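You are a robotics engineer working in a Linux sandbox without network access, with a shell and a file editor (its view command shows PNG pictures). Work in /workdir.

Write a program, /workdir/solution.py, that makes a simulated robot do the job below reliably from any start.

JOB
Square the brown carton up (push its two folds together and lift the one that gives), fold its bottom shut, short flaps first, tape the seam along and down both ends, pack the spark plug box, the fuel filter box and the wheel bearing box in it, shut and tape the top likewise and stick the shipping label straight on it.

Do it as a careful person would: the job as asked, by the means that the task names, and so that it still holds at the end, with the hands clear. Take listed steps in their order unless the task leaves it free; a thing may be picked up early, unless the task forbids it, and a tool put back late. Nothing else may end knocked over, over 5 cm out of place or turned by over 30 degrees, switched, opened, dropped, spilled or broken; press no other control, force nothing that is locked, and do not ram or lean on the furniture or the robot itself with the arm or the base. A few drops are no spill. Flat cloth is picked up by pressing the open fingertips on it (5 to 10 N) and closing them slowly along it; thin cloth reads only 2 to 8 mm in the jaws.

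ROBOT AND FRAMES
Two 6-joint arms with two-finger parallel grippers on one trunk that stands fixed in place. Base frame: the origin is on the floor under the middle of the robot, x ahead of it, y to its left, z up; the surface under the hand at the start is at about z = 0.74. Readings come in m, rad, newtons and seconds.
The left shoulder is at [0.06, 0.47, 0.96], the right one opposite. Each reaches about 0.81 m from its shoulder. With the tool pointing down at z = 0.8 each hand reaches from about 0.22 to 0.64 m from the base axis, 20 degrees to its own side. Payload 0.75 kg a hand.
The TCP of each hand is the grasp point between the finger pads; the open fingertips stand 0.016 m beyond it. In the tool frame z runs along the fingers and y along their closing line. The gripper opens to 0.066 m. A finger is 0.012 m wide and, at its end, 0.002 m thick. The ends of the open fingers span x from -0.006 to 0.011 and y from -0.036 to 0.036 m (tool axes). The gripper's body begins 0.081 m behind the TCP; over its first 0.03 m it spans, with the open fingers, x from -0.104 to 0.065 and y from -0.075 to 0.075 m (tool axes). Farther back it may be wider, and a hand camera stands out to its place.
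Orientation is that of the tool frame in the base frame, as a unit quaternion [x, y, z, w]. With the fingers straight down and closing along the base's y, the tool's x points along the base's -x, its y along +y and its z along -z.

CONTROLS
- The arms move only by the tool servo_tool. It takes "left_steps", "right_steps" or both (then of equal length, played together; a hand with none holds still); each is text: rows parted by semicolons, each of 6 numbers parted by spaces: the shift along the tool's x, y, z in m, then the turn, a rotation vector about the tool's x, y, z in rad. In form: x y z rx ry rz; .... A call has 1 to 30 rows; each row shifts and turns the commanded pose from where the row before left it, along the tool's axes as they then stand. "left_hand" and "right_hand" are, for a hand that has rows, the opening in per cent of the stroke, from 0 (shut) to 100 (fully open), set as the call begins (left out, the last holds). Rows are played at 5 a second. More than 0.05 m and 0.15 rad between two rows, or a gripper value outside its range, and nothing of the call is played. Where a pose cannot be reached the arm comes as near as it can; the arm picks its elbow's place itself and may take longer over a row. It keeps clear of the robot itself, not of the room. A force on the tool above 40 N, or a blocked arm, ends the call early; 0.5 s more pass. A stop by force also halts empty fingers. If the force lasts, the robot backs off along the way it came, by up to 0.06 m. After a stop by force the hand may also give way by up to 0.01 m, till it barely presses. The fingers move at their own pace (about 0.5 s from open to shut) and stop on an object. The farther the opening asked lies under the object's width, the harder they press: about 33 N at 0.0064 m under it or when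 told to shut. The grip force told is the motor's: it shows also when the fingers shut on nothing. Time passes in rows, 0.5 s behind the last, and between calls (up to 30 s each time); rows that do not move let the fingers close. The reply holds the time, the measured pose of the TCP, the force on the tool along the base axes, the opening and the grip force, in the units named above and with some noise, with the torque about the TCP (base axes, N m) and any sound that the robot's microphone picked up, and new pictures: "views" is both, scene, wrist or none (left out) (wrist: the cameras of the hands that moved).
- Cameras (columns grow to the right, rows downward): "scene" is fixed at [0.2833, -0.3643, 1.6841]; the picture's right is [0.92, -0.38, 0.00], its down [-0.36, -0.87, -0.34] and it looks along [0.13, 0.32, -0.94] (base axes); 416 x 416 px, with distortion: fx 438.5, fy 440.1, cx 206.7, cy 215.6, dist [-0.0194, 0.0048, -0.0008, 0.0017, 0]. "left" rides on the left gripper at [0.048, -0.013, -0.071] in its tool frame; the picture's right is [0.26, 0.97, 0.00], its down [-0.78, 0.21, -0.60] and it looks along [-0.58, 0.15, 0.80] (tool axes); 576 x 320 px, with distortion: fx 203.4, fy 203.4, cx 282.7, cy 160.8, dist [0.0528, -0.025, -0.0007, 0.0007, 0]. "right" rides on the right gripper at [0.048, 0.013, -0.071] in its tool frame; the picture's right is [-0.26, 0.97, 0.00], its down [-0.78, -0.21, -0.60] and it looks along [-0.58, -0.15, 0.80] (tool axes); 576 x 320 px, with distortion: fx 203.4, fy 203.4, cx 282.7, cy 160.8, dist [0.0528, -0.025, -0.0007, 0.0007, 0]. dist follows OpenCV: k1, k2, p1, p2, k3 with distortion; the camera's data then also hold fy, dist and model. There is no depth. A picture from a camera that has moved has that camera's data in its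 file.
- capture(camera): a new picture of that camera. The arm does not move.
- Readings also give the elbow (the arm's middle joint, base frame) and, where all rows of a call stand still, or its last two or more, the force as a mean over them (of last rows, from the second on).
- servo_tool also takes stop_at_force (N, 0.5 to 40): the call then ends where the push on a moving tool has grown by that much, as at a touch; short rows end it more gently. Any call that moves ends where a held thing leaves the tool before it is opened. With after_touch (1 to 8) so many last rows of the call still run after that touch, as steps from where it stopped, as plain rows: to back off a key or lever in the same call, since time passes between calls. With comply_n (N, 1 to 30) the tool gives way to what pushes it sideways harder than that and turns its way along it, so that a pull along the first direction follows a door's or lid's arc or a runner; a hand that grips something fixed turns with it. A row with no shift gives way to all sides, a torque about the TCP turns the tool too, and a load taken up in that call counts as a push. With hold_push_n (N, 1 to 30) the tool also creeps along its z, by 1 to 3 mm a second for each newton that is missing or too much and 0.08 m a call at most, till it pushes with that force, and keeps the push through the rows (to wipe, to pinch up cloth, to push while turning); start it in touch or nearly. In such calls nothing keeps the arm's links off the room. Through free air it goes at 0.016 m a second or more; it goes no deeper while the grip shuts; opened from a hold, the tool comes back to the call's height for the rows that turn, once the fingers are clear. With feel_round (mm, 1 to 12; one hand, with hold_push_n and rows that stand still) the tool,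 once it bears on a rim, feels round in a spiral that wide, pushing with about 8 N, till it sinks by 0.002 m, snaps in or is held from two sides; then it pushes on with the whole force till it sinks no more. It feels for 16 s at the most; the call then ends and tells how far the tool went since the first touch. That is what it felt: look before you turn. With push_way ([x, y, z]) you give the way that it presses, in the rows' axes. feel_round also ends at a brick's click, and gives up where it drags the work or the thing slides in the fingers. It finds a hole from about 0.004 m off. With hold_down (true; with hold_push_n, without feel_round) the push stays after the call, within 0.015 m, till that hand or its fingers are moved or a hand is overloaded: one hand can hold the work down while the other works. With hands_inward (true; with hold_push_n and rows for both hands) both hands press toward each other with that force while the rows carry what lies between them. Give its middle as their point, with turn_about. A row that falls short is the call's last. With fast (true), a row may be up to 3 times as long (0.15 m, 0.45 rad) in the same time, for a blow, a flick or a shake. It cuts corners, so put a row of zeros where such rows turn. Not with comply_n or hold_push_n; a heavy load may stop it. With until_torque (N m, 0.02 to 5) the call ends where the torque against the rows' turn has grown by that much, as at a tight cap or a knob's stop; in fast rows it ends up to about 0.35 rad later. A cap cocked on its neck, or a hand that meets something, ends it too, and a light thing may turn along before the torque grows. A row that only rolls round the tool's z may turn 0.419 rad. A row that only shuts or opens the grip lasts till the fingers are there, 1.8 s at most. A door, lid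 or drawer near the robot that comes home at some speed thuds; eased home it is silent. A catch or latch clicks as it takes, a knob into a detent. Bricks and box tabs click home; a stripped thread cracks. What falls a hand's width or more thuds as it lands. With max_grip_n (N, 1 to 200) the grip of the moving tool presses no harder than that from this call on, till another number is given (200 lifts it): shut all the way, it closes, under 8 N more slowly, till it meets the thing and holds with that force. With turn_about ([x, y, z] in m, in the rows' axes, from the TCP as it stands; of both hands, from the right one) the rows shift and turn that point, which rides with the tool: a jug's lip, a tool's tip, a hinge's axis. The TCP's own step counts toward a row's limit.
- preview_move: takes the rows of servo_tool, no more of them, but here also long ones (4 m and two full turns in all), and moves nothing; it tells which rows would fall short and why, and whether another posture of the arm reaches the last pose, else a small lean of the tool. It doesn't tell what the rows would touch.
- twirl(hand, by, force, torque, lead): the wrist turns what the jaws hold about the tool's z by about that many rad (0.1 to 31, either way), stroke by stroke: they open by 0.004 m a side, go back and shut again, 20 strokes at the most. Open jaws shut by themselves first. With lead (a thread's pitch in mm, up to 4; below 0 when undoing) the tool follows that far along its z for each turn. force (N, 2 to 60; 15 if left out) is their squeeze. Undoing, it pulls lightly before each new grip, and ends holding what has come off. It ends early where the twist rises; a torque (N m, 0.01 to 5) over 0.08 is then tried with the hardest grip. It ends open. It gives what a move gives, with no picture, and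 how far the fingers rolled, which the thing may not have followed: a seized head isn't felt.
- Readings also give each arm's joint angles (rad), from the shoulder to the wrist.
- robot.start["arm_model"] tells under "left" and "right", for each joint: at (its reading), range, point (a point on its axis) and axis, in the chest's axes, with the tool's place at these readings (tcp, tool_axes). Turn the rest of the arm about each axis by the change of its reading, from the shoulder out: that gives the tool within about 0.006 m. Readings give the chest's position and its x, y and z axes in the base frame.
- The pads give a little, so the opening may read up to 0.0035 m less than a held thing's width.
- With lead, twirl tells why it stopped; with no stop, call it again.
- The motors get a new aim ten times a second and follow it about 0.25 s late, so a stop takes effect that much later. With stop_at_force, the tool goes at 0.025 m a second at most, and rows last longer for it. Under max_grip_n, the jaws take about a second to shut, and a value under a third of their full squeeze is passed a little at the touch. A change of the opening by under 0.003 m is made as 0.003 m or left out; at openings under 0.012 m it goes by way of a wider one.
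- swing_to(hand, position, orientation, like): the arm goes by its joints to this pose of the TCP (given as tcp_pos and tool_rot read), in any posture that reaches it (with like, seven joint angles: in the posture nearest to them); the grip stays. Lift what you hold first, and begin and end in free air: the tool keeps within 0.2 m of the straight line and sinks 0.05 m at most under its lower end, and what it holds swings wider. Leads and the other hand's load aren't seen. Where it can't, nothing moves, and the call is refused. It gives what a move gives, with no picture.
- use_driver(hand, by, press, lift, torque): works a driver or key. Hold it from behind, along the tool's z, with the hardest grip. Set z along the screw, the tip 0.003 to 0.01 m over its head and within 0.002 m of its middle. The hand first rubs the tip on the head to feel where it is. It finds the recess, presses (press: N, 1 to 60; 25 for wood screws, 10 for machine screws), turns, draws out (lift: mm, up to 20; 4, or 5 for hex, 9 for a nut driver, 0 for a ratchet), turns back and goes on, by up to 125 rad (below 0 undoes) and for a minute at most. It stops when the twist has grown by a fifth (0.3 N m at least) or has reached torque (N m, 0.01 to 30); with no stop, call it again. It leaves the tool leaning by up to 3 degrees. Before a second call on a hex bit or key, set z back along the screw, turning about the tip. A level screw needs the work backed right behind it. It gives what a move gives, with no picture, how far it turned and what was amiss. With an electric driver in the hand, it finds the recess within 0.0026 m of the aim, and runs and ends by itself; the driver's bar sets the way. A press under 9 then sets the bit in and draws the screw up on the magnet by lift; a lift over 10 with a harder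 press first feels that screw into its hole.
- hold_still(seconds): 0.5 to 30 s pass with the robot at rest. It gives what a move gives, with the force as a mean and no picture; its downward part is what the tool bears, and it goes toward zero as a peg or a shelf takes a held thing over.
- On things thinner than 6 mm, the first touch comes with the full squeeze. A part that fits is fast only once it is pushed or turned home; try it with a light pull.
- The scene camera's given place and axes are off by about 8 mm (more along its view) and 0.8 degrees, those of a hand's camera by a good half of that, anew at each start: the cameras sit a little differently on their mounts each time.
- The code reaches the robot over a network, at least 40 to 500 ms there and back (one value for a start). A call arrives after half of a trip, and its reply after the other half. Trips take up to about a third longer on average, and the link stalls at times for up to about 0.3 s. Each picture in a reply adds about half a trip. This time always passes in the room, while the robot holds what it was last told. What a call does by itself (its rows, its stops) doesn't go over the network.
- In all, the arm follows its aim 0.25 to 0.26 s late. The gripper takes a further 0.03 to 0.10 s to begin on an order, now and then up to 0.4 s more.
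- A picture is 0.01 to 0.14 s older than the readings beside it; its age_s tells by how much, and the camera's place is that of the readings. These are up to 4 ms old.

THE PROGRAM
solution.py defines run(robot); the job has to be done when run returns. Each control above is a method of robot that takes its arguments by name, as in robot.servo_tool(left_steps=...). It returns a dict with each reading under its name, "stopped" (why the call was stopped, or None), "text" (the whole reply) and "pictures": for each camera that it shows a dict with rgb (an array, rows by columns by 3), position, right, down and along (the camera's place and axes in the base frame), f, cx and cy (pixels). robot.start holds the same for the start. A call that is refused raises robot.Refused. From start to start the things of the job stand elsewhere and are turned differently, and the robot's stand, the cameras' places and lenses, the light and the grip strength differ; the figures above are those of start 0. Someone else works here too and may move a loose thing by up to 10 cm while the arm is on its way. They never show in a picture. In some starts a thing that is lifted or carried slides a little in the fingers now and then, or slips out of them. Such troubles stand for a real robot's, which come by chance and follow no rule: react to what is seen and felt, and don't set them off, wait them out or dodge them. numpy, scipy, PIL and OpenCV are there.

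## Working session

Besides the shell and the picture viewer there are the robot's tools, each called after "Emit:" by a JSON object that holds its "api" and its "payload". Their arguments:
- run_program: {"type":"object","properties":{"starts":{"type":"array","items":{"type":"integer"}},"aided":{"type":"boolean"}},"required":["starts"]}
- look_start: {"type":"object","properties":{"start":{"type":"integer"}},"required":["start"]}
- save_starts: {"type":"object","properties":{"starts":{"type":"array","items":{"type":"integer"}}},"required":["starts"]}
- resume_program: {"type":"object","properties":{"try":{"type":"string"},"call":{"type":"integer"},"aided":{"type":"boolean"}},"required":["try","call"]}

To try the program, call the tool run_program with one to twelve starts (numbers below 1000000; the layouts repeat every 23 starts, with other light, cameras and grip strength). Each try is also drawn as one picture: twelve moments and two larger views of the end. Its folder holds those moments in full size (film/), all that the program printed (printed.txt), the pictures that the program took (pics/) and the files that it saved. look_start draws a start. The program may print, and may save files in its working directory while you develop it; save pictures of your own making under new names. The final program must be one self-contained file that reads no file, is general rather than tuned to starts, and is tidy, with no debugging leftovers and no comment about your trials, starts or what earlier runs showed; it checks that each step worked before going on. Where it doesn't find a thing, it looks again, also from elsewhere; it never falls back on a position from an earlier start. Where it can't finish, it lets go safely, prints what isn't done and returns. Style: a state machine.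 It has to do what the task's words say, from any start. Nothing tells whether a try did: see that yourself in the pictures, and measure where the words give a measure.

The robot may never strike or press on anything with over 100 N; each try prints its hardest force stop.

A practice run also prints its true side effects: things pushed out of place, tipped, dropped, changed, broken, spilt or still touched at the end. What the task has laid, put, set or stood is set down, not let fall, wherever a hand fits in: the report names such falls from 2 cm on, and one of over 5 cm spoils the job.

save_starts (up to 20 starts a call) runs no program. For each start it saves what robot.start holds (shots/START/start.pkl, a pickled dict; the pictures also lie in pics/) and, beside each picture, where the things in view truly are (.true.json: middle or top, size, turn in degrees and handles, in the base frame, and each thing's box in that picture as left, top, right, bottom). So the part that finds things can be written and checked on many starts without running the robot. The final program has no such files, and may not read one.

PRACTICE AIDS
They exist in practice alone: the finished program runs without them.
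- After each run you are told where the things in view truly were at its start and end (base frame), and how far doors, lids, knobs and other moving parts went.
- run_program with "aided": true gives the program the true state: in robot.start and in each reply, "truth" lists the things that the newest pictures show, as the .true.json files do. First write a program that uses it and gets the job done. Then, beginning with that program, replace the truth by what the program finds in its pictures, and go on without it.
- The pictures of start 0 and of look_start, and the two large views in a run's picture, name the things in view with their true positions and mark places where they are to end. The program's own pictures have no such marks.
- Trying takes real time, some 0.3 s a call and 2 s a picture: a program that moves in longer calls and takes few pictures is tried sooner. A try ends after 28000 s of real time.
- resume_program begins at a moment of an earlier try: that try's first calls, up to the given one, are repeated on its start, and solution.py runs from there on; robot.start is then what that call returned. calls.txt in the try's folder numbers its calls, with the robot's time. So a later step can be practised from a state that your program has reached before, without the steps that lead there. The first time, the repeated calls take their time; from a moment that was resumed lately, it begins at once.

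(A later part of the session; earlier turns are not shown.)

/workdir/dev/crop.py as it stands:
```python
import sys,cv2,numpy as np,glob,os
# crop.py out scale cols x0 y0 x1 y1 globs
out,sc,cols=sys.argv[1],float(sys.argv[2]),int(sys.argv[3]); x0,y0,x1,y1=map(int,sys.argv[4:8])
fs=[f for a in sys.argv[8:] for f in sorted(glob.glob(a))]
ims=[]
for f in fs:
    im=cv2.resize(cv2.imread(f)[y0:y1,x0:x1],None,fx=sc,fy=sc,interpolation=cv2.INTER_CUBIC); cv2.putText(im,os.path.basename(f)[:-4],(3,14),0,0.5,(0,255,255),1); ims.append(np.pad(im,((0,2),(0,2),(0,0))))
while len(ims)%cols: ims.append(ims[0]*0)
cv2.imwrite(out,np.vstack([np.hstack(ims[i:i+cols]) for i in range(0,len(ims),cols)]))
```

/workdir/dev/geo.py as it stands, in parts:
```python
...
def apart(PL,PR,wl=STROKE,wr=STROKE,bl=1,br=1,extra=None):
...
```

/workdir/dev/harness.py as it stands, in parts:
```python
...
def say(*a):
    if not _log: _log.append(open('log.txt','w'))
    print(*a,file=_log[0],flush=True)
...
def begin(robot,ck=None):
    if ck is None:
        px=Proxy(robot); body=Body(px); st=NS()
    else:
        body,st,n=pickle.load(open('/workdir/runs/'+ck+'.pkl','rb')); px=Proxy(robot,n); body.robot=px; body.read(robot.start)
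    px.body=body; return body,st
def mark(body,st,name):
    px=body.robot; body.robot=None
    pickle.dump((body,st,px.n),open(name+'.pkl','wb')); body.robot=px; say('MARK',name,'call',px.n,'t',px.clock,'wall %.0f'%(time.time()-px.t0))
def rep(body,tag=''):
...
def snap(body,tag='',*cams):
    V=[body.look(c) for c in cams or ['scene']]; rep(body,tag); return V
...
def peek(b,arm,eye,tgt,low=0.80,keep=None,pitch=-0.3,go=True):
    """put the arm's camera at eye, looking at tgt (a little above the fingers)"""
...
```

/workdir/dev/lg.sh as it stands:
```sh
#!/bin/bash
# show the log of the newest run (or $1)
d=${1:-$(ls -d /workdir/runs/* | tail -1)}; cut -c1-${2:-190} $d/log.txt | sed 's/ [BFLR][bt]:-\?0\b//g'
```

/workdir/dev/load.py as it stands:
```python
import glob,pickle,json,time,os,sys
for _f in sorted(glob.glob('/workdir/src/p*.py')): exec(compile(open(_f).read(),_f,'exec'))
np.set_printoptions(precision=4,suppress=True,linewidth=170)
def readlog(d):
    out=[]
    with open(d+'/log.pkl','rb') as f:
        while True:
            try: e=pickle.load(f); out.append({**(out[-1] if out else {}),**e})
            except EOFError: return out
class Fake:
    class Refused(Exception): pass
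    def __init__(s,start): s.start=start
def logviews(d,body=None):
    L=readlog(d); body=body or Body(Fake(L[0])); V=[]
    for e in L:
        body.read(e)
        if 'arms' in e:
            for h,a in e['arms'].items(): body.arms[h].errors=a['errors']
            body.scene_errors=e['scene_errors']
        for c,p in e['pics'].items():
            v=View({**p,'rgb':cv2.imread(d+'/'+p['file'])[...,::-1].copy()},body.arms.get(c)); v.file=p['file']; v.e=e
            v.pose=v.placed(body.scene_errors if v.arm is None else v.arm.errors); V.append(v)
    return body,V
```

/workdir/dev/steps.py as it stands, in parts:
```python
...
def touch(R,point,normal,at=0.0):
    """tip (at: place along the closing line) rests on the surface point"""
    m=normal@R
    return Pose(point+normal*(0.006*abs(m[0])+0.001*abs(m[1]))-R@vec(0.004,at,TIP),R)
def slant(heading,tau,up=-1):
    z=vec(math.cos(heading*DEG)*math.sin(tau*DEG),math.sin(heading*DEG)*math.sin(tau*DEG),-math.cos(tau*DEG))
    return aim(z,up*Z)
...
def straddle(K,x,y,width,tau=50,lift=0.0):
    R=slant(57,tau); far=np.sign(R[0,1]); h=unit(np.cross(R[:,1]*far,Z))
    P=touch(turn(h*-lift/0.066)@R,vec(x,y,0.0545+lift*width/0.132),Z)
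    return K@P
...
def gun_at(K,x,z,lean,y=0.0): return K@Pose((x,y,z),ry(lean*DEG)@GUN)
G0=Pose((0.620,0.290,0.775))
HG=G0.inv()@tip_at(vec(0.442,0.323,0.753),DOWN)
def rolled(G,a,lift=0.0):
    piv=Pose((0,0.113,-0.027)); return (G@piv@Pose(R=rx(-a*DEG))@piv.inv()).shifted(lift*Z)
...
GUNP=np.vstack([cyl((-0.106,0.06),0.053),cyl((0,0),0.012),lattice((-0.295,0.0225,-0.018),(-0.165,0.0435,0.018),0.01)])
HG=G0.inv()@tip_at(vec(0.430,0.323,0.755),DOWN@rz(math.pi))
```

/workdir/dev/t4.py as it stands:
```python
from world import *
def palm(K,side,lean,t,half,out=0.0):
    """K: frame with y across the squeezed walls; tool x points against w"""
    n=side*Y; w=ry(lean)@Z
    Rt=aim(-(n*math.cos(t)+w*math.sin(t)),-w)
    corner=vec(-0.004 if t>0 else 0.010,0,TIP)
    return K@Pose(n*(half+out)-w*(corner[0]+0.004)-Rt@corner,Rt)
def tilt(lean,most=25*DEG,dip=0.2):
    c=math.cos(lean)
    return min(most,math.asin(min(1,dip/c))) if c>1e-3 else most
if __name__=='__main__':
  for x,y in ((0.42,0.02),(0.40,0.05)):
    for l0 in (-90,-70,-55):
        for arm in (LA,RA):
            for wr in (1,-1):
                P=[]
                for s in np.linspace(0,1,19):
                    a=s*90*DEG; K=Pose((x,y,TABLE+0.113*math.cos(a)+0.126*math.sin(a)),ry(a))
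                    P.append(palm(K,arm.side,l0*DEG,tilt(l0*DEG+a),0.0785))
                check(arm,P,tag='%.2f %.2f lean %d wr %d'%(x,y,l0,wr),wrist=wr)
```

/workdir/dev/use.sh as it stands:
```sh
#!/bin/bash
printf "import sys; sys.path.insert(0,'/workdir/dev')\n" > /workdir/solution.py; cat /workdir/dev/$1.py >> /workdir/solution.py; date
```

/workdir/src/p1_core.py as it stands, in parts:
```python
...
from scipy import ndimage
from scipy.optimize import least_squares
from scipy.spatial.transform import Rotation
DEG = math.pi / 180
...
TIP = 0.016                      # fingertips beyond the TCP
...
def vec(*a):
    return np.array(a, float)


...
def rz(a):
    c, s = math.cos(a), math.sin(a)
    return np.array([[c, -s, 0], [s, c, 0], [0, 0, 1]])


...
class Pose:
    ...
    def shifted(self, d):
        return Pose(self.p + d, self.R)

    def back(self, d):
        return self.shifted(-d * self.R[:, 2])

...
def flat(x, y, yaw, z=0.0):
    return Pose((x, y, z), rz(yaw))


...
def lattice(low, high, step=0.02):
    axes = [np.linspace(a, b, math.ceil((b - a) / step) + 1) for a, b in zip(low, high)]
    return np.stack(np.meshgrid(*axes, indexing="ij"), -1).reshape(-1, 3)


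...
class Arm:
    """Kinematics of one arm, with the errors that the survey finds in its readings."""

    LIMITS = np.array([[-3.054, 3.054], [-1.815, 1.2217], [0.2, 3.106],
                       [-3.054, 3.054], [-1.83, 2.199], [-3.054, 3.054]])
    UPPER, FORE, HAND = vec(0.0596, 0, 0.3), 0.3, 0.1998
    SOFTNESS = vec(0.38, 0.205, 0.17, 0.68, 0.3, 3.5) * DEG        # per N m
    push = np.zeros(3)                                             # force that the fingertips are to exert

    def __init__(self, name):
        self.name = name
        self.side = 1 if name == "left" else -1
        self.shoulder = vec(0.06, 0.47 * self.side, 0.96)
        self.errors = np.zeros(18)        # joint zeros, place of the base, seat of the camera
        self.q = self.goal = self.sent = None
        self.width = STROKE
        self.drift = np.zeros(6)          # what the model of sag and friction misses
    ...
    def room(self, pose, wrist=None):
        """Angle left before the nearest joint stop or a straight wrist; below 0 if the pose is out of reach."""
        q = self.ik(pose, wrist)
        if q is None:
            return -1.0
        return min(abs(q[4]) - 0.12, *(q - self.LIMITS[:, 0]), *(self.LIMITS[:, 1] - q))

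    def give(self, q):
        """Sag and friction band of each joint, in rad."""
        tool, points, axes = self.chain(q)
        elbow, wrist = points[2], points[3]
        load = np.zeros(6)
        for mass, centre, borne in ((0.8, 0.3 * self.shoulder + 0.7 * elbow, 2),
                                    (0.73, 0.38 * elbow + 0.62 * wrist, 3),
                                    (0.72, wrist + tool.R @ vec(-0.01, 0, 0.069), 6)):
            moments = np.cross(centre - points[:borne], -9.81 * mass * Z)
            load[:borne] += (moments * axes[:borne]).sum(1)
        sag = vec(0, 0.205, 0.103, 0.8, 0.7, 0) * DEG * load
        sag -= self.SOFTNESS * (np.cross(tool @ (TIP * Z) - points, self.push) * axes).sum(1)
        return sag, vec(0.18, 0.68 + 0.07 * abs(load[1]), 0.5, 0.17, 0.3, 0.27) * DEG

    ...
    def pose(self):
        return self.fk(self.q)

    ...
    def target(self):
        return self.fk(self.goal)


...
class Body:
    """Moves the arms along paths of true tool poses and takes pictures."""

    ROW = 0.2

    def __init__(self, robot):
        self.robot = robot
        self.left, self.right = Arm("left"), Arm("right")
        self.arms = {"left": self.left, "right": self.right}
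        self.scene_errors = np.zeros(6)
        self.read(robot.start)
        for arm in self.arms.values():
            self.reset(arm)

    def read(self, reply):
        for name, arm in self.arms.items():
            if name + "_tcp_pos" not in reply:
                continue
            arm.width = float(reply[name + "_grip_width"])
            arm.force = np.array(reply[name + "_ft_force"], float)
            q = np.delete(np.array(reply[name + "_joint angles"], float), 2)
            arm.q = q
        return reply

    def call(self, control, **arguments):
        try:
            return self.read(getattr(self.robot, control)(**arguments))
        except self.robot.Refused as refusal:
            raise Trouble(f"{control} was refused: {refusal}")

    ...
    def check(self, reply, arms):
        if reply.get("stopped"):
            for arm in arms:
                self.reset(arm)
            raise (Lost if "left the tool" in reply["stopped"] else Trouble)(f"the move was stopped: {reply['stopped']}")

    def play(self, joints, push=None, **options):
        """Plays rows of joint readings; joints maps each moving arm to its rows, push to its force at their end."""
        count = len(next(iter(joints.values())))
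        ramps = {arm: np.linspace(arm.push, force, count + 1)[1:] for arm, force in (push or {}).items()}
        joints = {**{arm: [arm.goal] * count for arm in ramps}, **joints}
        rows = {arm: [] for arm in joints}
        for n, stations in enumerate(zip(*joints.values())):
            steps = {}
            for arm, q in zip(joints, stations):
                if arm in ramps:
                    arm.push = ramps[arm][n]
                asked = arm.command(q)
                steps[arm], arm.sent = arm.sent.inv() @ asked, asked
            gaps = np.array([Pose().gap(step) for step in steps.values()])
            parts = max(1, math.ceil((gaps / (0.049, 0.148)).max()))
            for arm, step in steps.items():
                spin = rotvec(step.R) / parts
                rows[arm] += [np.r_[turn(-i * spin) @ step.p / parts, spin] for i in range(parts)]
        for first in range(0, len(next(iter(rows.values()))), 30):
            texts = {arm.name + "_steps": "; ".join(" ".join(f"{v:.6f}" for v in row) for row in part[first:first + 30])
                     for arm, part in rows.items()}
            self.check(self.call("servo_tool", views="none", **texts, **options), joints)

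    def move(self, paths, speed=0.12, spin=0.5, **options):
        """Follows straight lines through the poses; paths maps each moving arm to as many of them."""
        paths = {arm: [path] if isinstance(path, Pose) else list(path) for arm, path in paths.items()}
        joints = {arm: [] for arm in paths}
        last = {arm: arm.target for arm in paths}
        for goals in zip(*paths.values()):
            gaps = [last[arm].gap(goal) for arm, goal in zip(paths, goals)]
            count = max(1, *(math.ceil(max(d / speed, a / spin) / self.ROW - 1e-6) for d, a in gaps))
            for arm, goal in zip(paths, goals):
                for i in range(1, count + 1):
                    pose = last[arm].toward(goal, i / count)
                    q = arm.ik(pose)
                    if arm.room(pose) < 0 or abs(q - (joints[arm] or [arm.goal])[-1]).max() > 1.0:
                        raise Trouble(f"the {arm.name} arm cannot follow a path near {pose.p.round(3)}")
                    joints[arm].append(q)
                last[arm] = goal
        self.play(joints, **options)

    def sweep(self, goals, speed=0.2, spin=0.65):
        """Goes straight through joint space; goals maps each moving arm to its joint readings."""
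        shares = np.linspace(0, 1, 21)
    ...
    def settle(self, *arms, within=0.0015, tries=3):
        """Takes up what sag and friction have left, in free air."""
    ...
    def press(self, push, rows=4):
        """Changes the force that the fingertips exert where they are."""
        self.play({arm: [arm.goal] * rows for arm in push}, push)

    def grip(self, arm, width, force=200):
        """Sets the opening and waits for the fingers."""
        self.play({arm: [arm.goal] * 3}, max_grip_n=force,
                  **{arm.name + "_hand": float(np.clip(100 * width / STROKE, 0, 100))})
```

Emit:
{"api": "resume_program", "payload": {"try": "056_start20", "call": 192, "aided": true}}

```text
start 20: the program ran to its end; ended at 321 s after 20 calls; force stops 0; side effects: pk gun is still touched; pk carton back bottom is still touched; pk carton front bottom is still touched; picture: runs/057_start20/film.png
truly, at the start (base frame, m): brown carton middle [0.465, 0.105, 0.742], turned -90.0 degrees; spark plug box middle [0.355, -0.325, 0.759], turned -90.0 degrees; brown carton inside top [0.42, 0.105, 0.818], turned -90.0 degrees; fuel filter box middle [0.43, -0.35, 0.763], turned -90.0 degrees; wheel bearing box middle [0.435, -0.24, 0.758], turned -90.0 degrees; shipping label middle [0.56, -0.315, 0.821], turned -90.0 degrees; spares board middle [0.48, -0.295, 0.743], turned -90.0 degrees; label feeder middle [0.586, -0.315, 0.783], turned -90.0 degrees; brown carton left bottom flap middle [0.38, 0.14, 0.748], turned to 0.0 degrees (shut 90.0, open 0.0); brown carton front bottom flap middle [0.376, 0.105, 0.742], turned to 0.0 degrees (shut 90.0, open 0.0); brown carton left wall middle [0.465, 0.14, 0.748], turned to 2.0 degrees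 (shut 90.0, open 0.0); brown carton back bottom flap middle [0.376, -0.045, 0.751], turned to 0.0 degrees (shut 90.0, open 0.0); brown carton back wall middle [0.465, -0.045, 0.751], turned to 178.0 degrees (shut 90.0, open 0.0); brown carton right bottom flap middle [0.38, -0.08, 0.744], turned to -0.0 degrees (shut 90.0, open 0.0); brown carton left top flap middle [0.55, 0.14, 0.748], turned to 0.0 degrees (shut 90.0, open 0.0); brown carton front top flap middle [0.554, 0.105, 0.742], turned to 0.0 degrees (shut 90.0, open 0.0)
truly, at the end (base frame, m): brown carton middle [0.367, 0.108, 0.866], turned -146.0 degrees; spark plug box middle [0.355, -0.325, 0.759], turned -90.0 degrees; brown carton inside top [0.411, 0.044, 0.911], turned -146.0 degrees; shipping label middle [0.56, -0.315, 0.821], turned -90.0 degrees; brown carton back bottom flap middle [0.427, 0.008, 0.917], turned to 90.5 degrees (shut 90.0, open 0.0); brown carton left bottom flap middle [0.469, 0.085, 0.906], turned to 100.6 degrees (shut 90.0, open 0.0); brown carton front bottom flap middle [0.389, 0.076, 0.917], turned to 90.6 degrees (shut 90.0, open 0.0); red tape gun middle [0.192, -0.099, 0.961], turned 31.0 degrees; brown carton back wall middle [0.448, -0.023, 0.866], turned to 92.6 degrees (shut 90.0, open 0.0); brown carton right bottom flap middle [0.348, -0.001, 0.909], turned to 96.6 degrees (shut 90.0, open 0.0); brown carton left wall middle [0.501, 0.105, 0.866], turned to 87.4 degrees (shut 90.0, open 0.0); brown carton back top flap middle [0.448, -0.023, 0.778], turned to 0.2 degrees (shut 90.0, open 0.0); brown carton left top flap middle [0.501, 0.105, 0.781], turned to 0.0 degrees (shut 90.0, open 0.0); brown carton front top flap middle [0.369, 0.106, 0.778], turned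 to 2.9 degrees (shut 90.0, open 0.0); brown carton right top flap middle [0.315, -0.02, 0.782], turned to 0.1 degrees (shut 90.0, open 0.0); tape gun board middle [0.48, 0.34, 0.743], turned -90.0 degrees
truly, parts that move: brown carton left bottom flap turns from 90 (shut) to 0 (open) degrees: 0 at the start, 0 to 100.6 on the way, 100.6 at the end; brown carton front bottom flap turns from 90 (shut) to 0 (open) degrees: 0 at the start, 0 to 90.6 on the way, 90.6 at the end; brown carton left wall turns from 90 (shut) to 0 (open) degrees: 2 at the start, 2 to 87.4 on the way, 87.4 at the end; brown carton back bottom flap turns from 90 (shut) to 0 (open) degrees: 0 at the start, 0 to 90.5 on the way, 90.5 at the end; brown carton back wall turns from 90 (shut) to 0 (open) degrees: 178 at the start, 92.6 to 178 on the way, 92.6 at the end; brown carton right bottom flap turns from 90 (shut) to 0 (open) degrees: -0 at the start, -0 to 96.6 on the way, 96.6 at the end; brown carton left top flap turns from 90 (shut) to 0 (open) degrees: 0 at the start, 0 to 0 on the way, 0 at the end; brown carton front top flap turns from 90 (shut) to 0 (open) degrees: 0 at the start, 0 to 3 on the way, 2.9 at the end
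```

```bash
cd /workdir && dev/lg.sh "" 170; d=$(ls -d runs/* | tail -1); python3 dev/crop.py v/a.png 2 2 130 70 416 300 "$d/p*_scene.png"
```

```text
197 before l e[1, 0, 0] F[1, 10, -1] w22 r e[-1, 0, 1] F[0, -1, 17] w66 |  Bb:90 Bw:93 Fb:91 Ft:3 Lb:101 Lw:87 Rb:97 C[0.367, 0.108, 0.866] y-146 t90
     roller [-0.1344 -0.0009 -0.0003] off [-1.  0.  2.] (31.0, 91) w 0.0218
MARK before call 197 t 306.3 wall 12
199 d 0.000 l e[-2, -1, -6] F[-1, -10, -12] w22 r e[-1, 0, 1] F[0, -1, 16] w66 |  Bb:90 Bw:93 Fb:91 Ft:3 Lb:101 Lw:87 Rb:97 C[0.367, 0.108, 0.866] y-146 t9
     roller [-0.129   0.0005 -0.004 ] off [-1.  0.  2.] (31.0, 91) w 0.0218
201 d 0.004 l e[-5, -2, -6] F[-2, -13, -12] w22 r e[-2, 1, 2] F[0, -1, 17] w66 |  Bb:90 Bw:93 Fb:91 Ft:3 Lb:101 Lw:87 Rb:97 C[0.367, 0.108, 0.866] y-146 t9
     roller [-0.1274  0.0004  0.0005] off [-2. -1.  3.] (31.0, 91) w 0.0218
  #203 heard: rip
203 d 0.008 l e[-7, -3, -5] F[-4, -12, -11] w22 r e[-2, 1, 2] F[0, 0, 16] w66 |  Bb:90 Bw:93 Fb:91 Ft:3 Lb:101 Lw:87 Rb:97 C[0.367, 0.108, 0.866] y-146 t90
     roller [-0.1271 -0.0003  0.0035] off [-2. -1.  1.] (31.0, 91) w 0.0218
205 d 0.012 l e[-9, -3, -6] F[-6, -13, -12] w22 r e[-2, 1, 2] F[-1, 0, 17] w66 |  Bb:90 Bw:93 Fb:91 Ft:3 Lb:101 Lw:87 Rb:97 C[0.367, 0.108, 0.866] y-146 t9
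     roller [-0.1256 -0.0005  0.0058] off [-3.  0.  2.] (30.0, 91) w 0.0218
207 d 0.016 l e[-11, -4, -5] F[-4, -14, -12] w22 r e[-2, 1, 2] F[0, 0, 18] w66 |  Bb:90 Bw:93 Fb:91 Ft:3 Lb:101 Lw:87 Rb:97 C[0.367, 0.108, 0.866] y-146 t9
     roller [-0.1239 -0.0006  0.0102] off [-3. -1.  2.] (30.0, 91) w 0.0219
209 d 0.020 l e[-12, -4, -4] F[-6, -14, -12] w22 r e[-2, 1, 2] F[0, 0, 16] w66 |  Bb:90 Bw:93 Fb:91 Ft:3 Lb:101 Lw:87 Rb:97 C[0.367, 0.108, 0.866] y-146 t9
     roller [-0.121  -0.0007  0.0145] off [-4. -1.  0.] (30.0, 91) w 0.0224
210 pressed l e[-12, -4, -4] F[-6, -14, -12] w22 r e[-2, 1, 2] F[0, 0, 16] w66 |  Bb:90 Bw:93 Fb:91 Ft:3 Lb:101 Lw:87 Rb:97 C[0.367, 0.108, 0.866] y-146 t9
     roller [-0.121  -0.0007  0.0145] off [-4. -1.  0.] (30.0, 91) w 0.0224
MARK pressed call 210 t 318.3 wall 31
  #211 heard: rip
212 up l e[-9, -3, -7] F[-4, -1, -12] w23 r e[-2, 1, 2] F[-1, 0, 17] w66 |  Bb:90 Bw:93 Fb:91 Ft:3 Lb:101 Lw:87 Rb:97 C[0.367, 0.108, 0.866] y-146 t90
     roller [-0.118   0.0005  0.038 ] off [-5. -2.  0.] (31.0, 91) w 0.0228
MARK up call 212 t 321.0 wall 35
```

View /workdir/v/a.png

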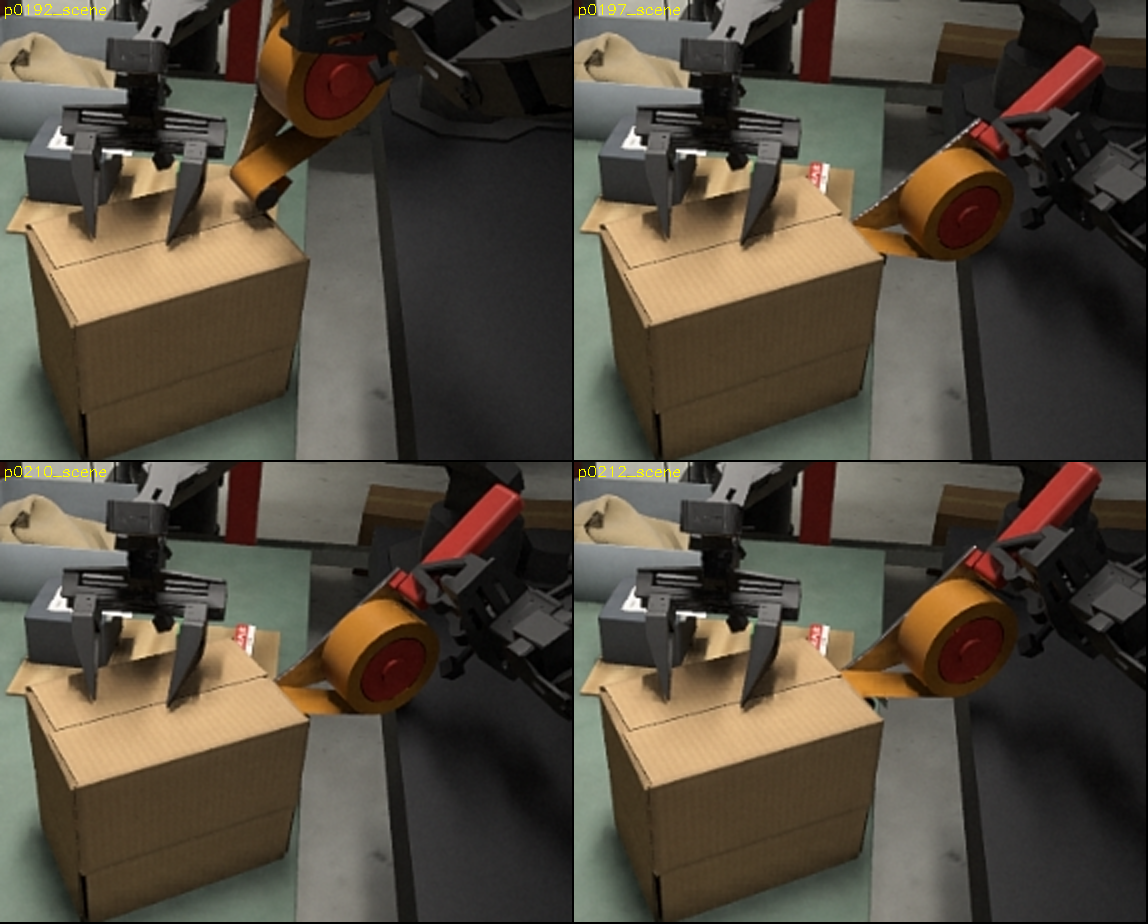

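```bash
cd /workdir && python3 - <<'E'
s=open('src/p1_core.py').read()
s=s.replace('''    push = np.zeros(3)                                             # force that the fingertips are to exert
''','''    push = np.zeros(3)                                             # force that is to be exerted ...
    probe = TIP * Z                                                # ... by this point of the tool frame
    load = (0.0, np.zeros(3))                                      # mass and centre of what the hand carries
''')
s=s.replace('''        sag -= self.SOFTNESS * (np.cross(tool @ (TIP * Z) - points, self.push) * axes).sum(1)
''','''        for point, force in ((self.probe, self.push), (self.load[1], 9.81 * self.load[0] * Z)):
            sag -= self.SOFTNESS * (np.cross(tool @ point - points, force) * axes).sum(1)
''')
s=s.replace('''        """Plays rows of joint readings; joints maps each moving arm to its rows, push to its force at their end."""
        count = len(next(iter(joints.values())))
        ramps = {arm: np.linspace(arm.push, force, count + 1)[1:] for arm, force in (push or {}).items()}
''','''        """Plays rows of joint readings; joints maps each moving arm to its rows, push to its force at their end or at each."""
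        count = len(next(iter(joints.values())))
        ramps = {arm: force if np.ndim(force) == 2 else np.linspace(arm.push, force, count + 1)[1:]
                 for arm, force in (push or {}).items()}
''')
s=s.replace('''            self.check(self.call("servo_tool", views="none", **texts, **options), joints)

    def move(self, paths, speed=0.12, spin=0.5, **options):
        """Follows straight lines through the poses; paths maps each moving arm to as many of them."""
''','''            self.check(self.call("servo_tool", views="none", **texts, **options), joints)

    def move(self, paths, speed=0.12, spin=0.5, push=None, **options):
        """Follows straight lines through the poses; paths maps each moving arm to as many of them."""
''')
s=s.replace('''        last = {arm: arm.target for arm in paths}
        for goals in zip(*paths.values()):''','''        last = {arm: arm.target for arm in paths}
        arrivals = [0]
        for goals in zip(*paths.values()):''')
s=s.replace('''                last[arm] = goal
        self.play(joints, **options)''','''                last[arm] = goal
            arrivals.append(arrivals[-1] + count)
        push = {arm: force if np.ndim(force) == 1 else make_interp_spline(arrivals, [arm.push, *force], 1)(
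            np.arange(arrivals[-1]) + 1) for arm, force in (push or {}).items()}
        self.play(joints, push, **options)''')
s=s.replace('''from scipy.optimize import least_squares''','''from scipy.interpolate import make_interp_spline
from scipy.optimize import least_squares''')
s=s.replace('''    def read(self, reply):
''','''    def read(self, reply):
        self.heard += [line[6:].strip() for line in reply.get("text", "").splitlines() if line.startswith("heard:")]
''')
s=s.replace('''    ROW = 0.2

''','''    ROW = 0.2
    heard = []

''')
open('src/p1_core.py','w').write(s)
E
python3 - <<'E'
import pickle
f=open('/workdir/runs/057_start20/log.pkl','rb')
while 1:
    e=pickle.load(f)
    if 'rip' in e.get('text',''): print([k for k in e]); print(e.get('heard')); break
E
cat >> dev/steps.py <<'E'
COM=vec(-0.115,0.05,0)
def track(s):
    """roller centre (x,z), outward normal angle; s = length along the card from the middle of the top"""
    r=0.012; a=0.1125; top=0.0545; sg=np.sign(s) or 1; u=abs(s); ph=np.clip((u-a)/r,0,math.pi/2)
    return sg*(min(u,a)+(r+0.001)*math.sin(ph)),top+r*math.cos(ph)-max(0,u-a-r*math.pi/2),sg*ph
def lay(K,H,s,lean,N,drag=1.0,off=0.0):
    x,z,ph=track(s); n=K.R@vec(math.sin(ph),0,math.cos(ph)); t=K.R@vec(math.cos(ph),0,-math.sin(ph))
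    G=gun_at(K,x,z,lean).shifted(off*n); F=-N*n+drag*(0.25*N+1.0)*t; P=G@H
    M=(np.cross(G.p-P.p,F)+np.cross(G@COM-P.p,3.8*Z))@P.R[:,2]
    return P@Pose(R=rz(2.5*DEG*M)),F
def side_hold(K,x,y=-0.06,depth=0.0):
    return K@touch(slant(90,50),vec(x,y,0.0545-depth),Z)
E
cat > dev/t21.py <<'E'
from steps import *
H=Pose((0,0,0.007))@HG
K=flat(0.411,0.044,34*DEG,0.866)
S=straddle(K,0.03,0,0.066)
for x in (0.0,-0.03):
  for y in (-0.055,-0.062):
    R=side_hold(K,x,y); print('hold',x,y,'room',RA.room(R)/DEG,[ (s,round(1000*apart(lay(K,H,s,th,8)[0],R,0.022,0.066,-1,1,gun_at(K,*track(s)[:2],th)@np.vstack([GUNP,lattice((-0.17,-0.01,-0.033),(0,0.06,-0.03),0.01)])))) for s,th in ((-0.09,-10),(-0.05,-8),(0,-8),(0.05,-8),(0.1,10),(0.125,40))])
print([ (s,round(1000*apart(lay(K,H,s,th,8)[0],S,0.022,0.066,-1,1,gun_at(K,*track(s)[:2],th)@GUNP))) for s,th in ((-0.12,-30),(-0.1,-20),(-0.09,-10),(-0.08,-10),(-0.07,-10),(-0.06,-10))])
E
cd dev; python3 t21.py
```

```text
['stopped', 'text', 'clock', 'left_tcp_pos', 'left_tool_rot', 'left_ft_force', 'left_wrist_torque', 'left_grip_width', 'left_gripper_force', 'left_joint angles', 'left_elbow', 'right_tcp_pos', 'right_tool_rot', 'right_ft_force', 'right_wrist_torque', 'right_grip_width', 'right_gripper_force', 'right_joint angles', 'right_elbow', "left joints allow a turn about the tool's z of", 'chest position', 'chest axes', 'truth', 'call', 'kw', 'n', 'wall', 'pics', 'arms', 'scene_errors']
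None
hold 0.0 -0.055 room 15.381746166065403 [(-0.09, 48), (-0.05, 19), (0, 18), (0.05, 18), (0.1, 23), (0.125, 49)]
hold 0.0 -0.062 room 15.423674759939528 [(-0.09, 52), (-0.05, 26), (0, 25), (0.05, 25), (0.1, 29), (0.125, 54)]
hold -0.03 -0.055 room 24.74481542112698 [(-0.09, 24), (-0.05, 18), (0, 19), (0.05, 19), (0.1, 40), (0.125, 71)]
hold -0.03 -0.062 room 24.77306049943447 [(-0.09, 30), (-0.05, 25), (0, 25), (0.05, 26), (0.1, 45), (0.125, 76)]
[(-0.12, 41), (-0.1, 26), (-0.09, 21), (-0.08, 16), (-0.07, 9), (-0.06, 6)]
```

```bash
cd /workdir && cat > dev/e26.py <<'E'
from harness import *
from steps import *
H=Pose((0,0,0.007))@HG
def gun(b,K):
    t=b.robot.fresh.get('red tape gun'); G=b.left.pose@H.inv()
    say('     roller',(K.inv()@G.p).round(4),'off',t and ((vec(*t['centre'])-G@vec(-0.141,0.05,0))*1000).round(),t and (t['yaw'],t['tilt']),'w',b.left.width)
@guarded
def run(robot):
    b,st=begin(robot,'057_start20/before'); L,R=b.left,b.right; P=(L,R); K=st.K
    L.load=(0.38,H.inv()@COM); L.probe=H.inv().p; L.push=0*Z
    def go(ks,speed=0.035,**kw):
        A=[lay(K,H,*k) for k in ks]; b.move({L:[a[0] for a in A]},speed=speed,spin=0.35,push={L:[a[1] for a in A]},**kw)
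    def see(t): snap(b,t); gun(b,K)
    go([(-0.175,-50,0,0,0.012)]); b.settle(L); see('before')
    go([(-0.175,-50,0,0,0.0),(-0.175,-50,5,0,-0.002)],0.015); see('pressed')
    go([(-0.17,-50,4.5),(-0.1315,-50,4.5)]); see('up')
    go([(-0.127,-48,4.5),(-0.122,-44,5),(-0.117,-38,6),(-0.1125,-30,7),(-0.09,-15,11)],0.02); see('top'); mark(b,st,'top')
    b.move({R:[R.target.back(0.05).shifted(0.02*Z),side_hold(K,-0.02,-0.06).back(0.04)]},push={R:[0*Z,0*Z]}); see('free')
    b.move({R:side_hold(K,-0.02,-0.06)},speed=0.04); b.press({R:-14*Z}); see('side'); mark(b,st,'side')
    go([(-0.06,-8,10),(0.0,-8,10)]); see('mid')
    go([(0.06,0,9),(0.1,20,6)]); see('end'); mark(b,st,'end')
    go([(0.1125,30,5),(0.117,36,5),(0.122,43,5),(0.127,50,5),(0.1315,54,5),(0.16,55,5),(0.2,55,5)],0.02); see('down'); mark(b,st,'down')
    for th in (48,42,36,30):
        go([(0.2,th,3,0.5)]); see('lean %d'%th)
E
dev/use.sh e26
```

```text
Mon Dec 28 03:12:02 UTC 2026
```

Emit:
{"api": "resume_program", "payload": {"try": "057_start20", "call": 197, "aided": true}}

```text
start 20: the program ran to its end; ended at 364 s after 32 calls; force stops 0; side effects: pk gun is still touched; pk carton back bottom is still touched; picture: runs/058_start20/film.png
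truly, at the start (base frame, m): brown carton middle [0.465, 0.105, 0.742], turned -90.0 degrees; spark plug box middle [0.355, -0.325, 0.759], turned -90.0 degrees; brown carton inside top [0.42, 0.105, 0.818], turned -90.0 degrees; fuel filter box middle [0.43, -0.35, 0.763], turned -90.0 degrees; wheel bearing box middle [0.435, -0.24, 0.758], turned -90.0 degrees; shipping label middle [0.56, -0.315, 0.821], turned -90.0 degrees; spares board middle [0.48, -0.295, 0.743], turned -90.0 degrees; label feeder middle [0.586, -0.315, 0.783], turned -90.0 degrees; brown carton left bottom flap middle [0.38, 0.14, 0.748], turned to 0.0 degrees (shut 90.0, open 0.0); brown carton front bottom flap middle [0.376, 0.105, 0.742], turned to 0.0 degrees (shut 90.0, open 0.0); brown carton left wall middle [0.465, 0.14, 0.748], turned to 2.0 degrees (shut 90.0, open 0.0); brown carton back bottom flap middle [0.376, -0.045, 0.751], turned to 0.0 degrees (shut 90.0, open 0.0); brown carton back wall middle [0.465, -0.045, 0.751], turned to 178.0 degrees (shut 90.0, open 0.0); brown carton right bottom flap middle [0.38, -0.08, 0.744], turned to -0.0 degrees (shut 90.0, open 0.0); brown carton left top flap middle [0.55, 0.14, 0.748], turned to 0.0 degrees (shut 90.0, open 0.0); brown carton front top flap middle [0.554, 0.105, 0.742], turned to 0.0 degrees (shut 90.0, open 0.0)
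truly, at the end (base frame, m): brown carton middle [0.365, 0.107, 0.866], turned -145.0 degrees; spark plug box middle [0.355, -0.325, 0.759], turned -90.0 degrees; brown carton inside top [0.409, 0.044, 0.911], turned -145.0 degrees; fuel filter box middle [0.43, -0.35, 0.763], turned -90.0 degrees; shipping label middle [0.56, -0.315, 0.821], turned -90.0 degrees; brown carton back bottom flap middle [0.426, 0.009, 0.917], turned to 90.4 degrees (shut 90.0, open 0.0); brown carton back wall middle [0.448, -0.022, 0.866], turned to 92.5 degrees (shut 90.0, open 0.0); red tape gun middle [0.54, 0.132, 1.009], turned -145.0 degrees; brown carton front bottom flap middle [0.387, 0.076, 0.917], turned to 90.5 degrees (shut 90.0, open 0.0); brown carton back top flap middle [0.447, -0.022, 0.778], turned to 0.6 degrees (shut 90.0, open 0.0); brown carton left wall middle [0.498, 0.106, 0.866], turned to 87.5 degrees (shut 90.0, open 0.0); brown carton right top flap middle [0.315, -0.022, 0.782], turned to 0.1 degrees (shut 90.0, open 0.0); brown carton left top flap middle [0.498, 0.106, 0.782], turned to 0.0 degrees (shut 90.0, open 0.0); brown carton front top flap middle [0.365, 0.106, 0.778], turned to 2.0 degrees (shut 90.0, open 0.0); spares board middle [0.48, -0.295, 0.743], turned -90.0 degrees; carton leaflet middle [0.785, -0.03, 0.873], turned -90.0 degrees
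truly, parts that move: brown carton left bottom flap turns from 90 (shut) to 0 (open) degrees: 0 at the start, 0 to 100.6 on the way, 100.6 at the end; brown carton front bottom flap turns from 90 (shut) to 0 (open) degrees: 0 at the start, 0 to 90.6 on the way, 90.5 at the end; brown carton left wall turns from 90 (shut) to 0 (open) degrees: 2 at the start, 2 to 87.5 on the way, 87.5 at the end; brown carton back bottom flap turns from 90 (shut) to 0 (open) degrees: 0 at the start, 0 to 90.5 on the way, 90.4 at the end; brown carton back wall turns from 90 (shut) to 0 (open) degrees: 178 at the start, 92.5 to 178 on the way, 92.5 at the end; brown carton right bottom flap turns from 90 (shut) to 0 (open) degrees: -0 at the start, -0 to 96.6 on the way, 96.6 at the end; brown carton left top flap turns from 90 (shut) to 0 (open) degrees: 0 at the start, 0 to 0 on the way, 0 at the end; brown carton front top flap turns from 90 (shut) to 0 (open) degrees: 0 at the start, 0 to 3 on the way, 2 at the end
```

```bash
cd /workdir && dev/lg.sh "" 170; d=$(ls -d runs/* | tail -1); python3 dev/crop.py v/a.png 1.3 4 60 60 400 320 "$d/p*_scene.png"
```

```text
202 before l e[-1, -1, 0] F[-2, -12, -11] w22 r e[-2, 1, 2] F[-1, 0, 17] w66 |  Bb:90 Bw:93 Fb:91 Ft:3 Lb:101 Lw:87 Rb:97 C[0.367, 0.108, 0.866] y-146 t90
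     roller [-0.139  -0.0004  0.0115] off [-0. -0.  3.] (31.0, 91) w 0.0218
  #203 heard: rip
204 pressed l e[-4, -2, 2] F[-6, -14, -9] w22 r e[-2, 1, 2] F[0, -1, 17] w66 |  Bb:90 Bw:93 Fb:91 Ft:3 Lb:101 Lw:87 Rb:97 C[0.367, 0.108, 0.866] y-146 t90
     roller [-0.1265 -0.0012  0.0153] off [-3. -1.  2.] (30.0, 91) w 0.0218
  #205 heard: rip
206 up l e[7, 1, 3] F[0, 1, -12] w22 r e[-2, 1, 2] F[-1, -1, 17] w66 |  Bb:90 Bw:92 Fb:91 Ft:3 Lb:101 Lw:88 Rb:97 C[0.368, 0.108, 0.866] y-146 t90
     roller [-0.1107 -0.0015  0.0732] off [-3. -1.  0.] (31.0, 92) w 0.0223
  #207 heard: rip
  #208 heard: rip
209 top l e[6, 2, -5] F[2, -11, 0] w22 r e[-2, 1, 2] F[-1, 0, 17] w66 |  Bb:90 Bw:92 Fb:91 Ft:3 Lb:101 Lw:87 Rb:97 Rw:87 C[0.368, 0.108, 0.866] y-146 t90
     roller [-0.0824  0.0016  0.0621] off [-1.  2.  1.] (30.0, 91) w 0.0218
MARK top call 209 t 325.2 wall 38
211 free l e[6, 3, -5] F[3, -8, 1] w22 r e[0, -1, 1] F[-16, -9, -3] w66 |  Bb:90 Bw:93 Fb:91 Ft:3 Lb:101 Lw:87 Rb:97 Rw:87 C[0.368, 0.108, 0.866] y-146 t90
     roller [-0.0818  0.0022  0.0624] off [-1.  1.  1.] (30.0, 91) w 0.0218
214 side l e[6, 3, -5] F[2, -6, -2] w22 r e[-2, 0, -3] F[-1, -1, 14] w66 |  Bb:90 Bw:93 Fb:91 Ft:3 Lb:101 Lw:87 Rb:97 Rw:87 C[0.368, 0.108, 0.866] y-146 t9
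     roller [-0.0817  0.0029  0.0624] off [-1.  1.  1.] (30.0, 91) w 0.0218
MARK side call 214 t 332.0 wall 52
  #215 heard: rip, rip, rip
216 mid l e[5, 2, -4] F[6, -10, -1] w22 r e[-2, 0, -4] F[-4, -2, 13] w66 |  Bb:90 Bw:93 Fb:91 Ft:2 Lb:101 Lw:87 Rb:97 Rw:87 C[0.368, 0.107, 0.866] y-146 t9
     roller [0.0103 0.003  0.0638] off [-1.  1.  1.] (30.0, 91) w 0.0218
  #217 heard: rip, rip, rip
218 end l e[4, 1, -8] F[-11, 4, -5] w22 r e[-2, 1, -3] F[-2, -1, 14] w66 |  Bb:90 Bw:93 Fb:91 Ft:2 Lb:101 Lw:87 C[0.368, 0.107, 0.866] y-146 t90
     roller [0.1186 0.0021 0.0568] off [-2. -0.  1.] (-142.0, 91) w 0.0218
MARK end call 218 t 343.6 wall 73
221 down l e[-1, -4, 1] F[4, 1, 1] w22 r e[-2, 2, -4] F[-1, -1, 15] w66 |  Bb:90 Bt:1 Bw:92 Fb:90 Ft:2 Lb:101 Lw:88 Rw:88 C[0.365, 0.107, 0.866] y-145 t90
     roller [ 0.1208 -0.0002 -0.0115] off [-3. -1.  2.] (-146.0, 90) w 0.0218
MARK down call 221 t 356.9 wall 96
223 lean 48 l e[0, -5, -2] F[16, -1, -10] w22 r e[-2, 2, -4] F[-1, 0, 13] w66 |  Bb:90 Bt:1 Bw:92 Fb:90 Ft:2 Lb:101 Lw:88 Rw:88 C[0.365, 0.107, 0.866] y-145 t90
     roller [ 0.1189 -0.0019 -0.0129] off [-2. -0.  1.] (-146.0, 90) w 0.0218
  #224 heard: snap
225 lean 42 l e[0, -5, -1] F[15, -1, -9] w22 r e[-2, 2, -4] F[0, 0, 14] w66 |  Bb:90 Bt:1 Bw:92 Fb:90 Ft:2 Lw:88 Rw:88 C[0.365, 0.107, 0.866] y-145 t90
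     roller [ 0.1184 -0.0023 -0.0119] off [-2.  1.  0.] (-146.0, 90) w 0.0218
227 lean 36 l e[3, 1, 4] F[17, -1, -7] w22 r e[-2, 2, -4] F[0, -1, 15] w66 |  Bb:90 Bt:1 Bw:92 Fb:90 Ft:2 Rw:88 C[0.365, 0.107, 0.866] y-145 t90
     roller [ 0.1231 -0.002  -0.0078] off [-3. -1.  1.] (-145.0, 91) w 0.0218
229 lean 30 l e[5, 3, 8] F[17, -1, -5] w22 r e[-2, 2, -4] F[0, -1, 15] w66 |  Bb:90 Bt:1 Bw:92 Fb:90 Ft:2 Lw:88 C[0.365, 0.107, 0.866] y-145 t90
     roller [ 0.1261 -0.0027 -0.004 ] off [-2.  1.  1.] (-145.0, 91) w 0.0219
```

View /workdir/v/a.png

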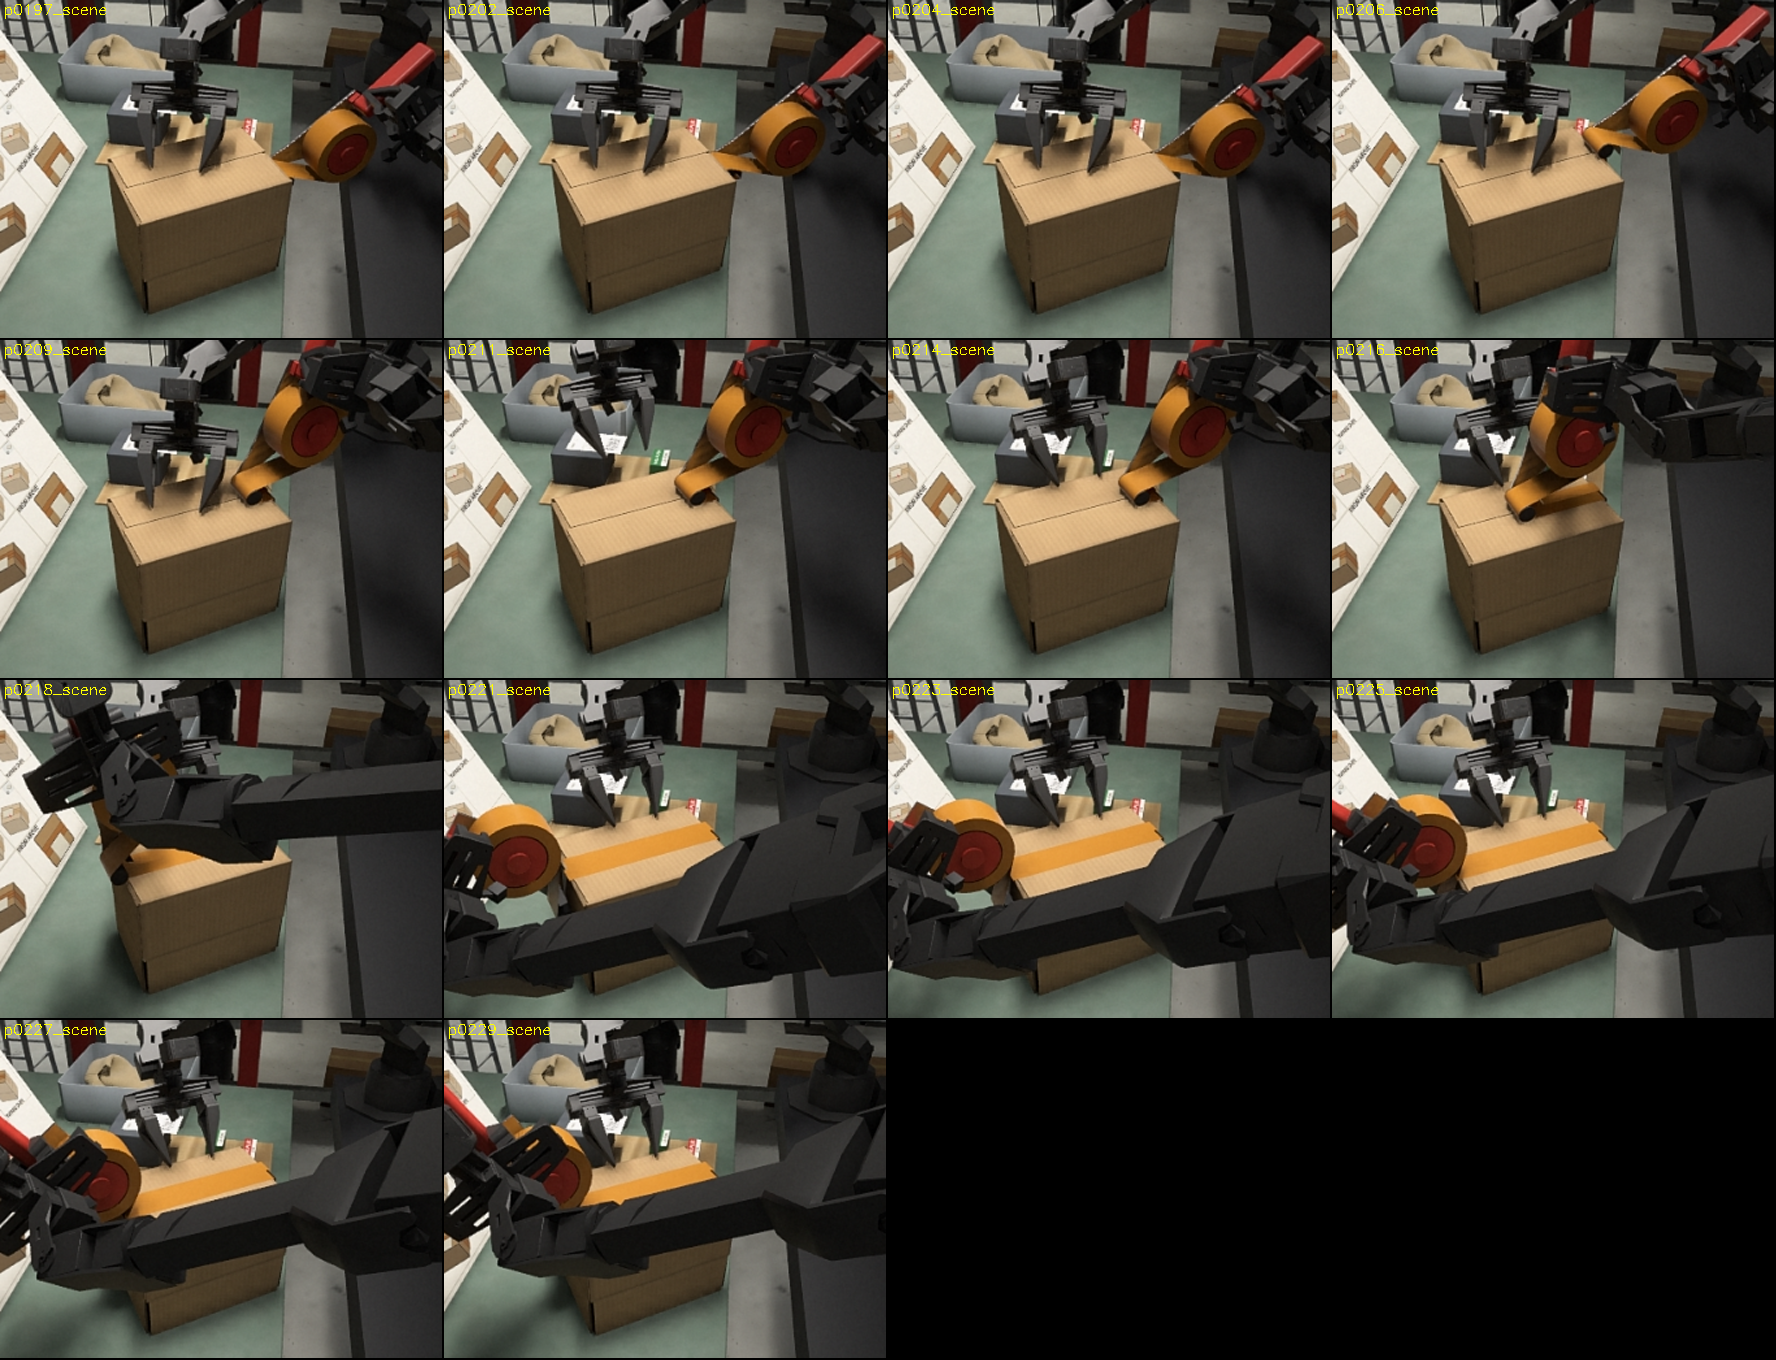

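```bash
cd /workdir && cat > dev/e27.py <<'E'
from harness import *
from steps import *
H=Pose((0,0,0.007))@HG
def gun(b,K):
    t=b.robot.fresh.get('red tape gun'); G=b.left.pose@H.inv()
    say('     roller',(K.inv()@G.p).round(4),'off',t and ((vec(*t['centre'])-G@vec(-0.141,0.05,0))*1000).round(),t and (t['centre'],t['yaw'],t['tilt']),'w',b.left.width)
@guarded
def run(robot):
    b,st=begin(robot,'058_start20/down'); L,R=b.left,b.right; P=(L,R); K=st.K
    def go(ks,speed=0.035,**kw):
        A=[lay(K,H,*k) for k in ks]; b.move({L:[a[0] for a in A]},speed=speed,spin=0.35,push={L:[a[1] for a in A]},**kw)
    def see(t): snap(b,t); gun(b,K)
    go([(0.2,40,3,0.3)]); go([(0.2,42,0,0,0.025)]); see('off')
    b.move({L:[gun_at(K,0.15,0.09,35)@H,gun_at(flat(0.5,0.36,10*DEG),0,0.92,-30)@H,rolled(G0,85,0.1)@H]}); see('over')
    b.move({R:R.target.back(0.06)},push={R:0*Z})
    b.move({L:rolled(G0,85,0.015)@H}); b.settle(L); 
    b.move({L:rolled(G0,85,0.0)@H},speed=0.03); see('rim'); L.load=(0.15,L.load[1])
    b.move({L:[rolled(G0,a,0.0)@H for a in range(75,4,-10)]},speed=0.06,spin=0.4); see('flat'); L.load=(0,L.load[1]); L.probe=TIP*Z
    b.grip(L,0.046); see('open'); b.move({L:L.target.back(0.12)},speed=0.08); b.grip(L,STROKE); see('clear'); mark(b,st,'back')
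    b.sweep({L:REST})
    peek(b,L,K@vec(0.23,0.1,0.1),K@vec(0.11,0,0.02),low=0.80); rep(b)
    b.sweep({L:REST}); b.sweep({R:REST})
    peek(b,R,K@vec(-0.22,-0.08,0.12),K@vec(-0.11,0,0.03),low=0.86); rep(b); b.sweep({R:REST}); snap(b,'rest'); mark(b,st,'rest')
E
dev/use.sh e27
```

```text
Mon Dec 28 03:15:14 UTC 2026
```

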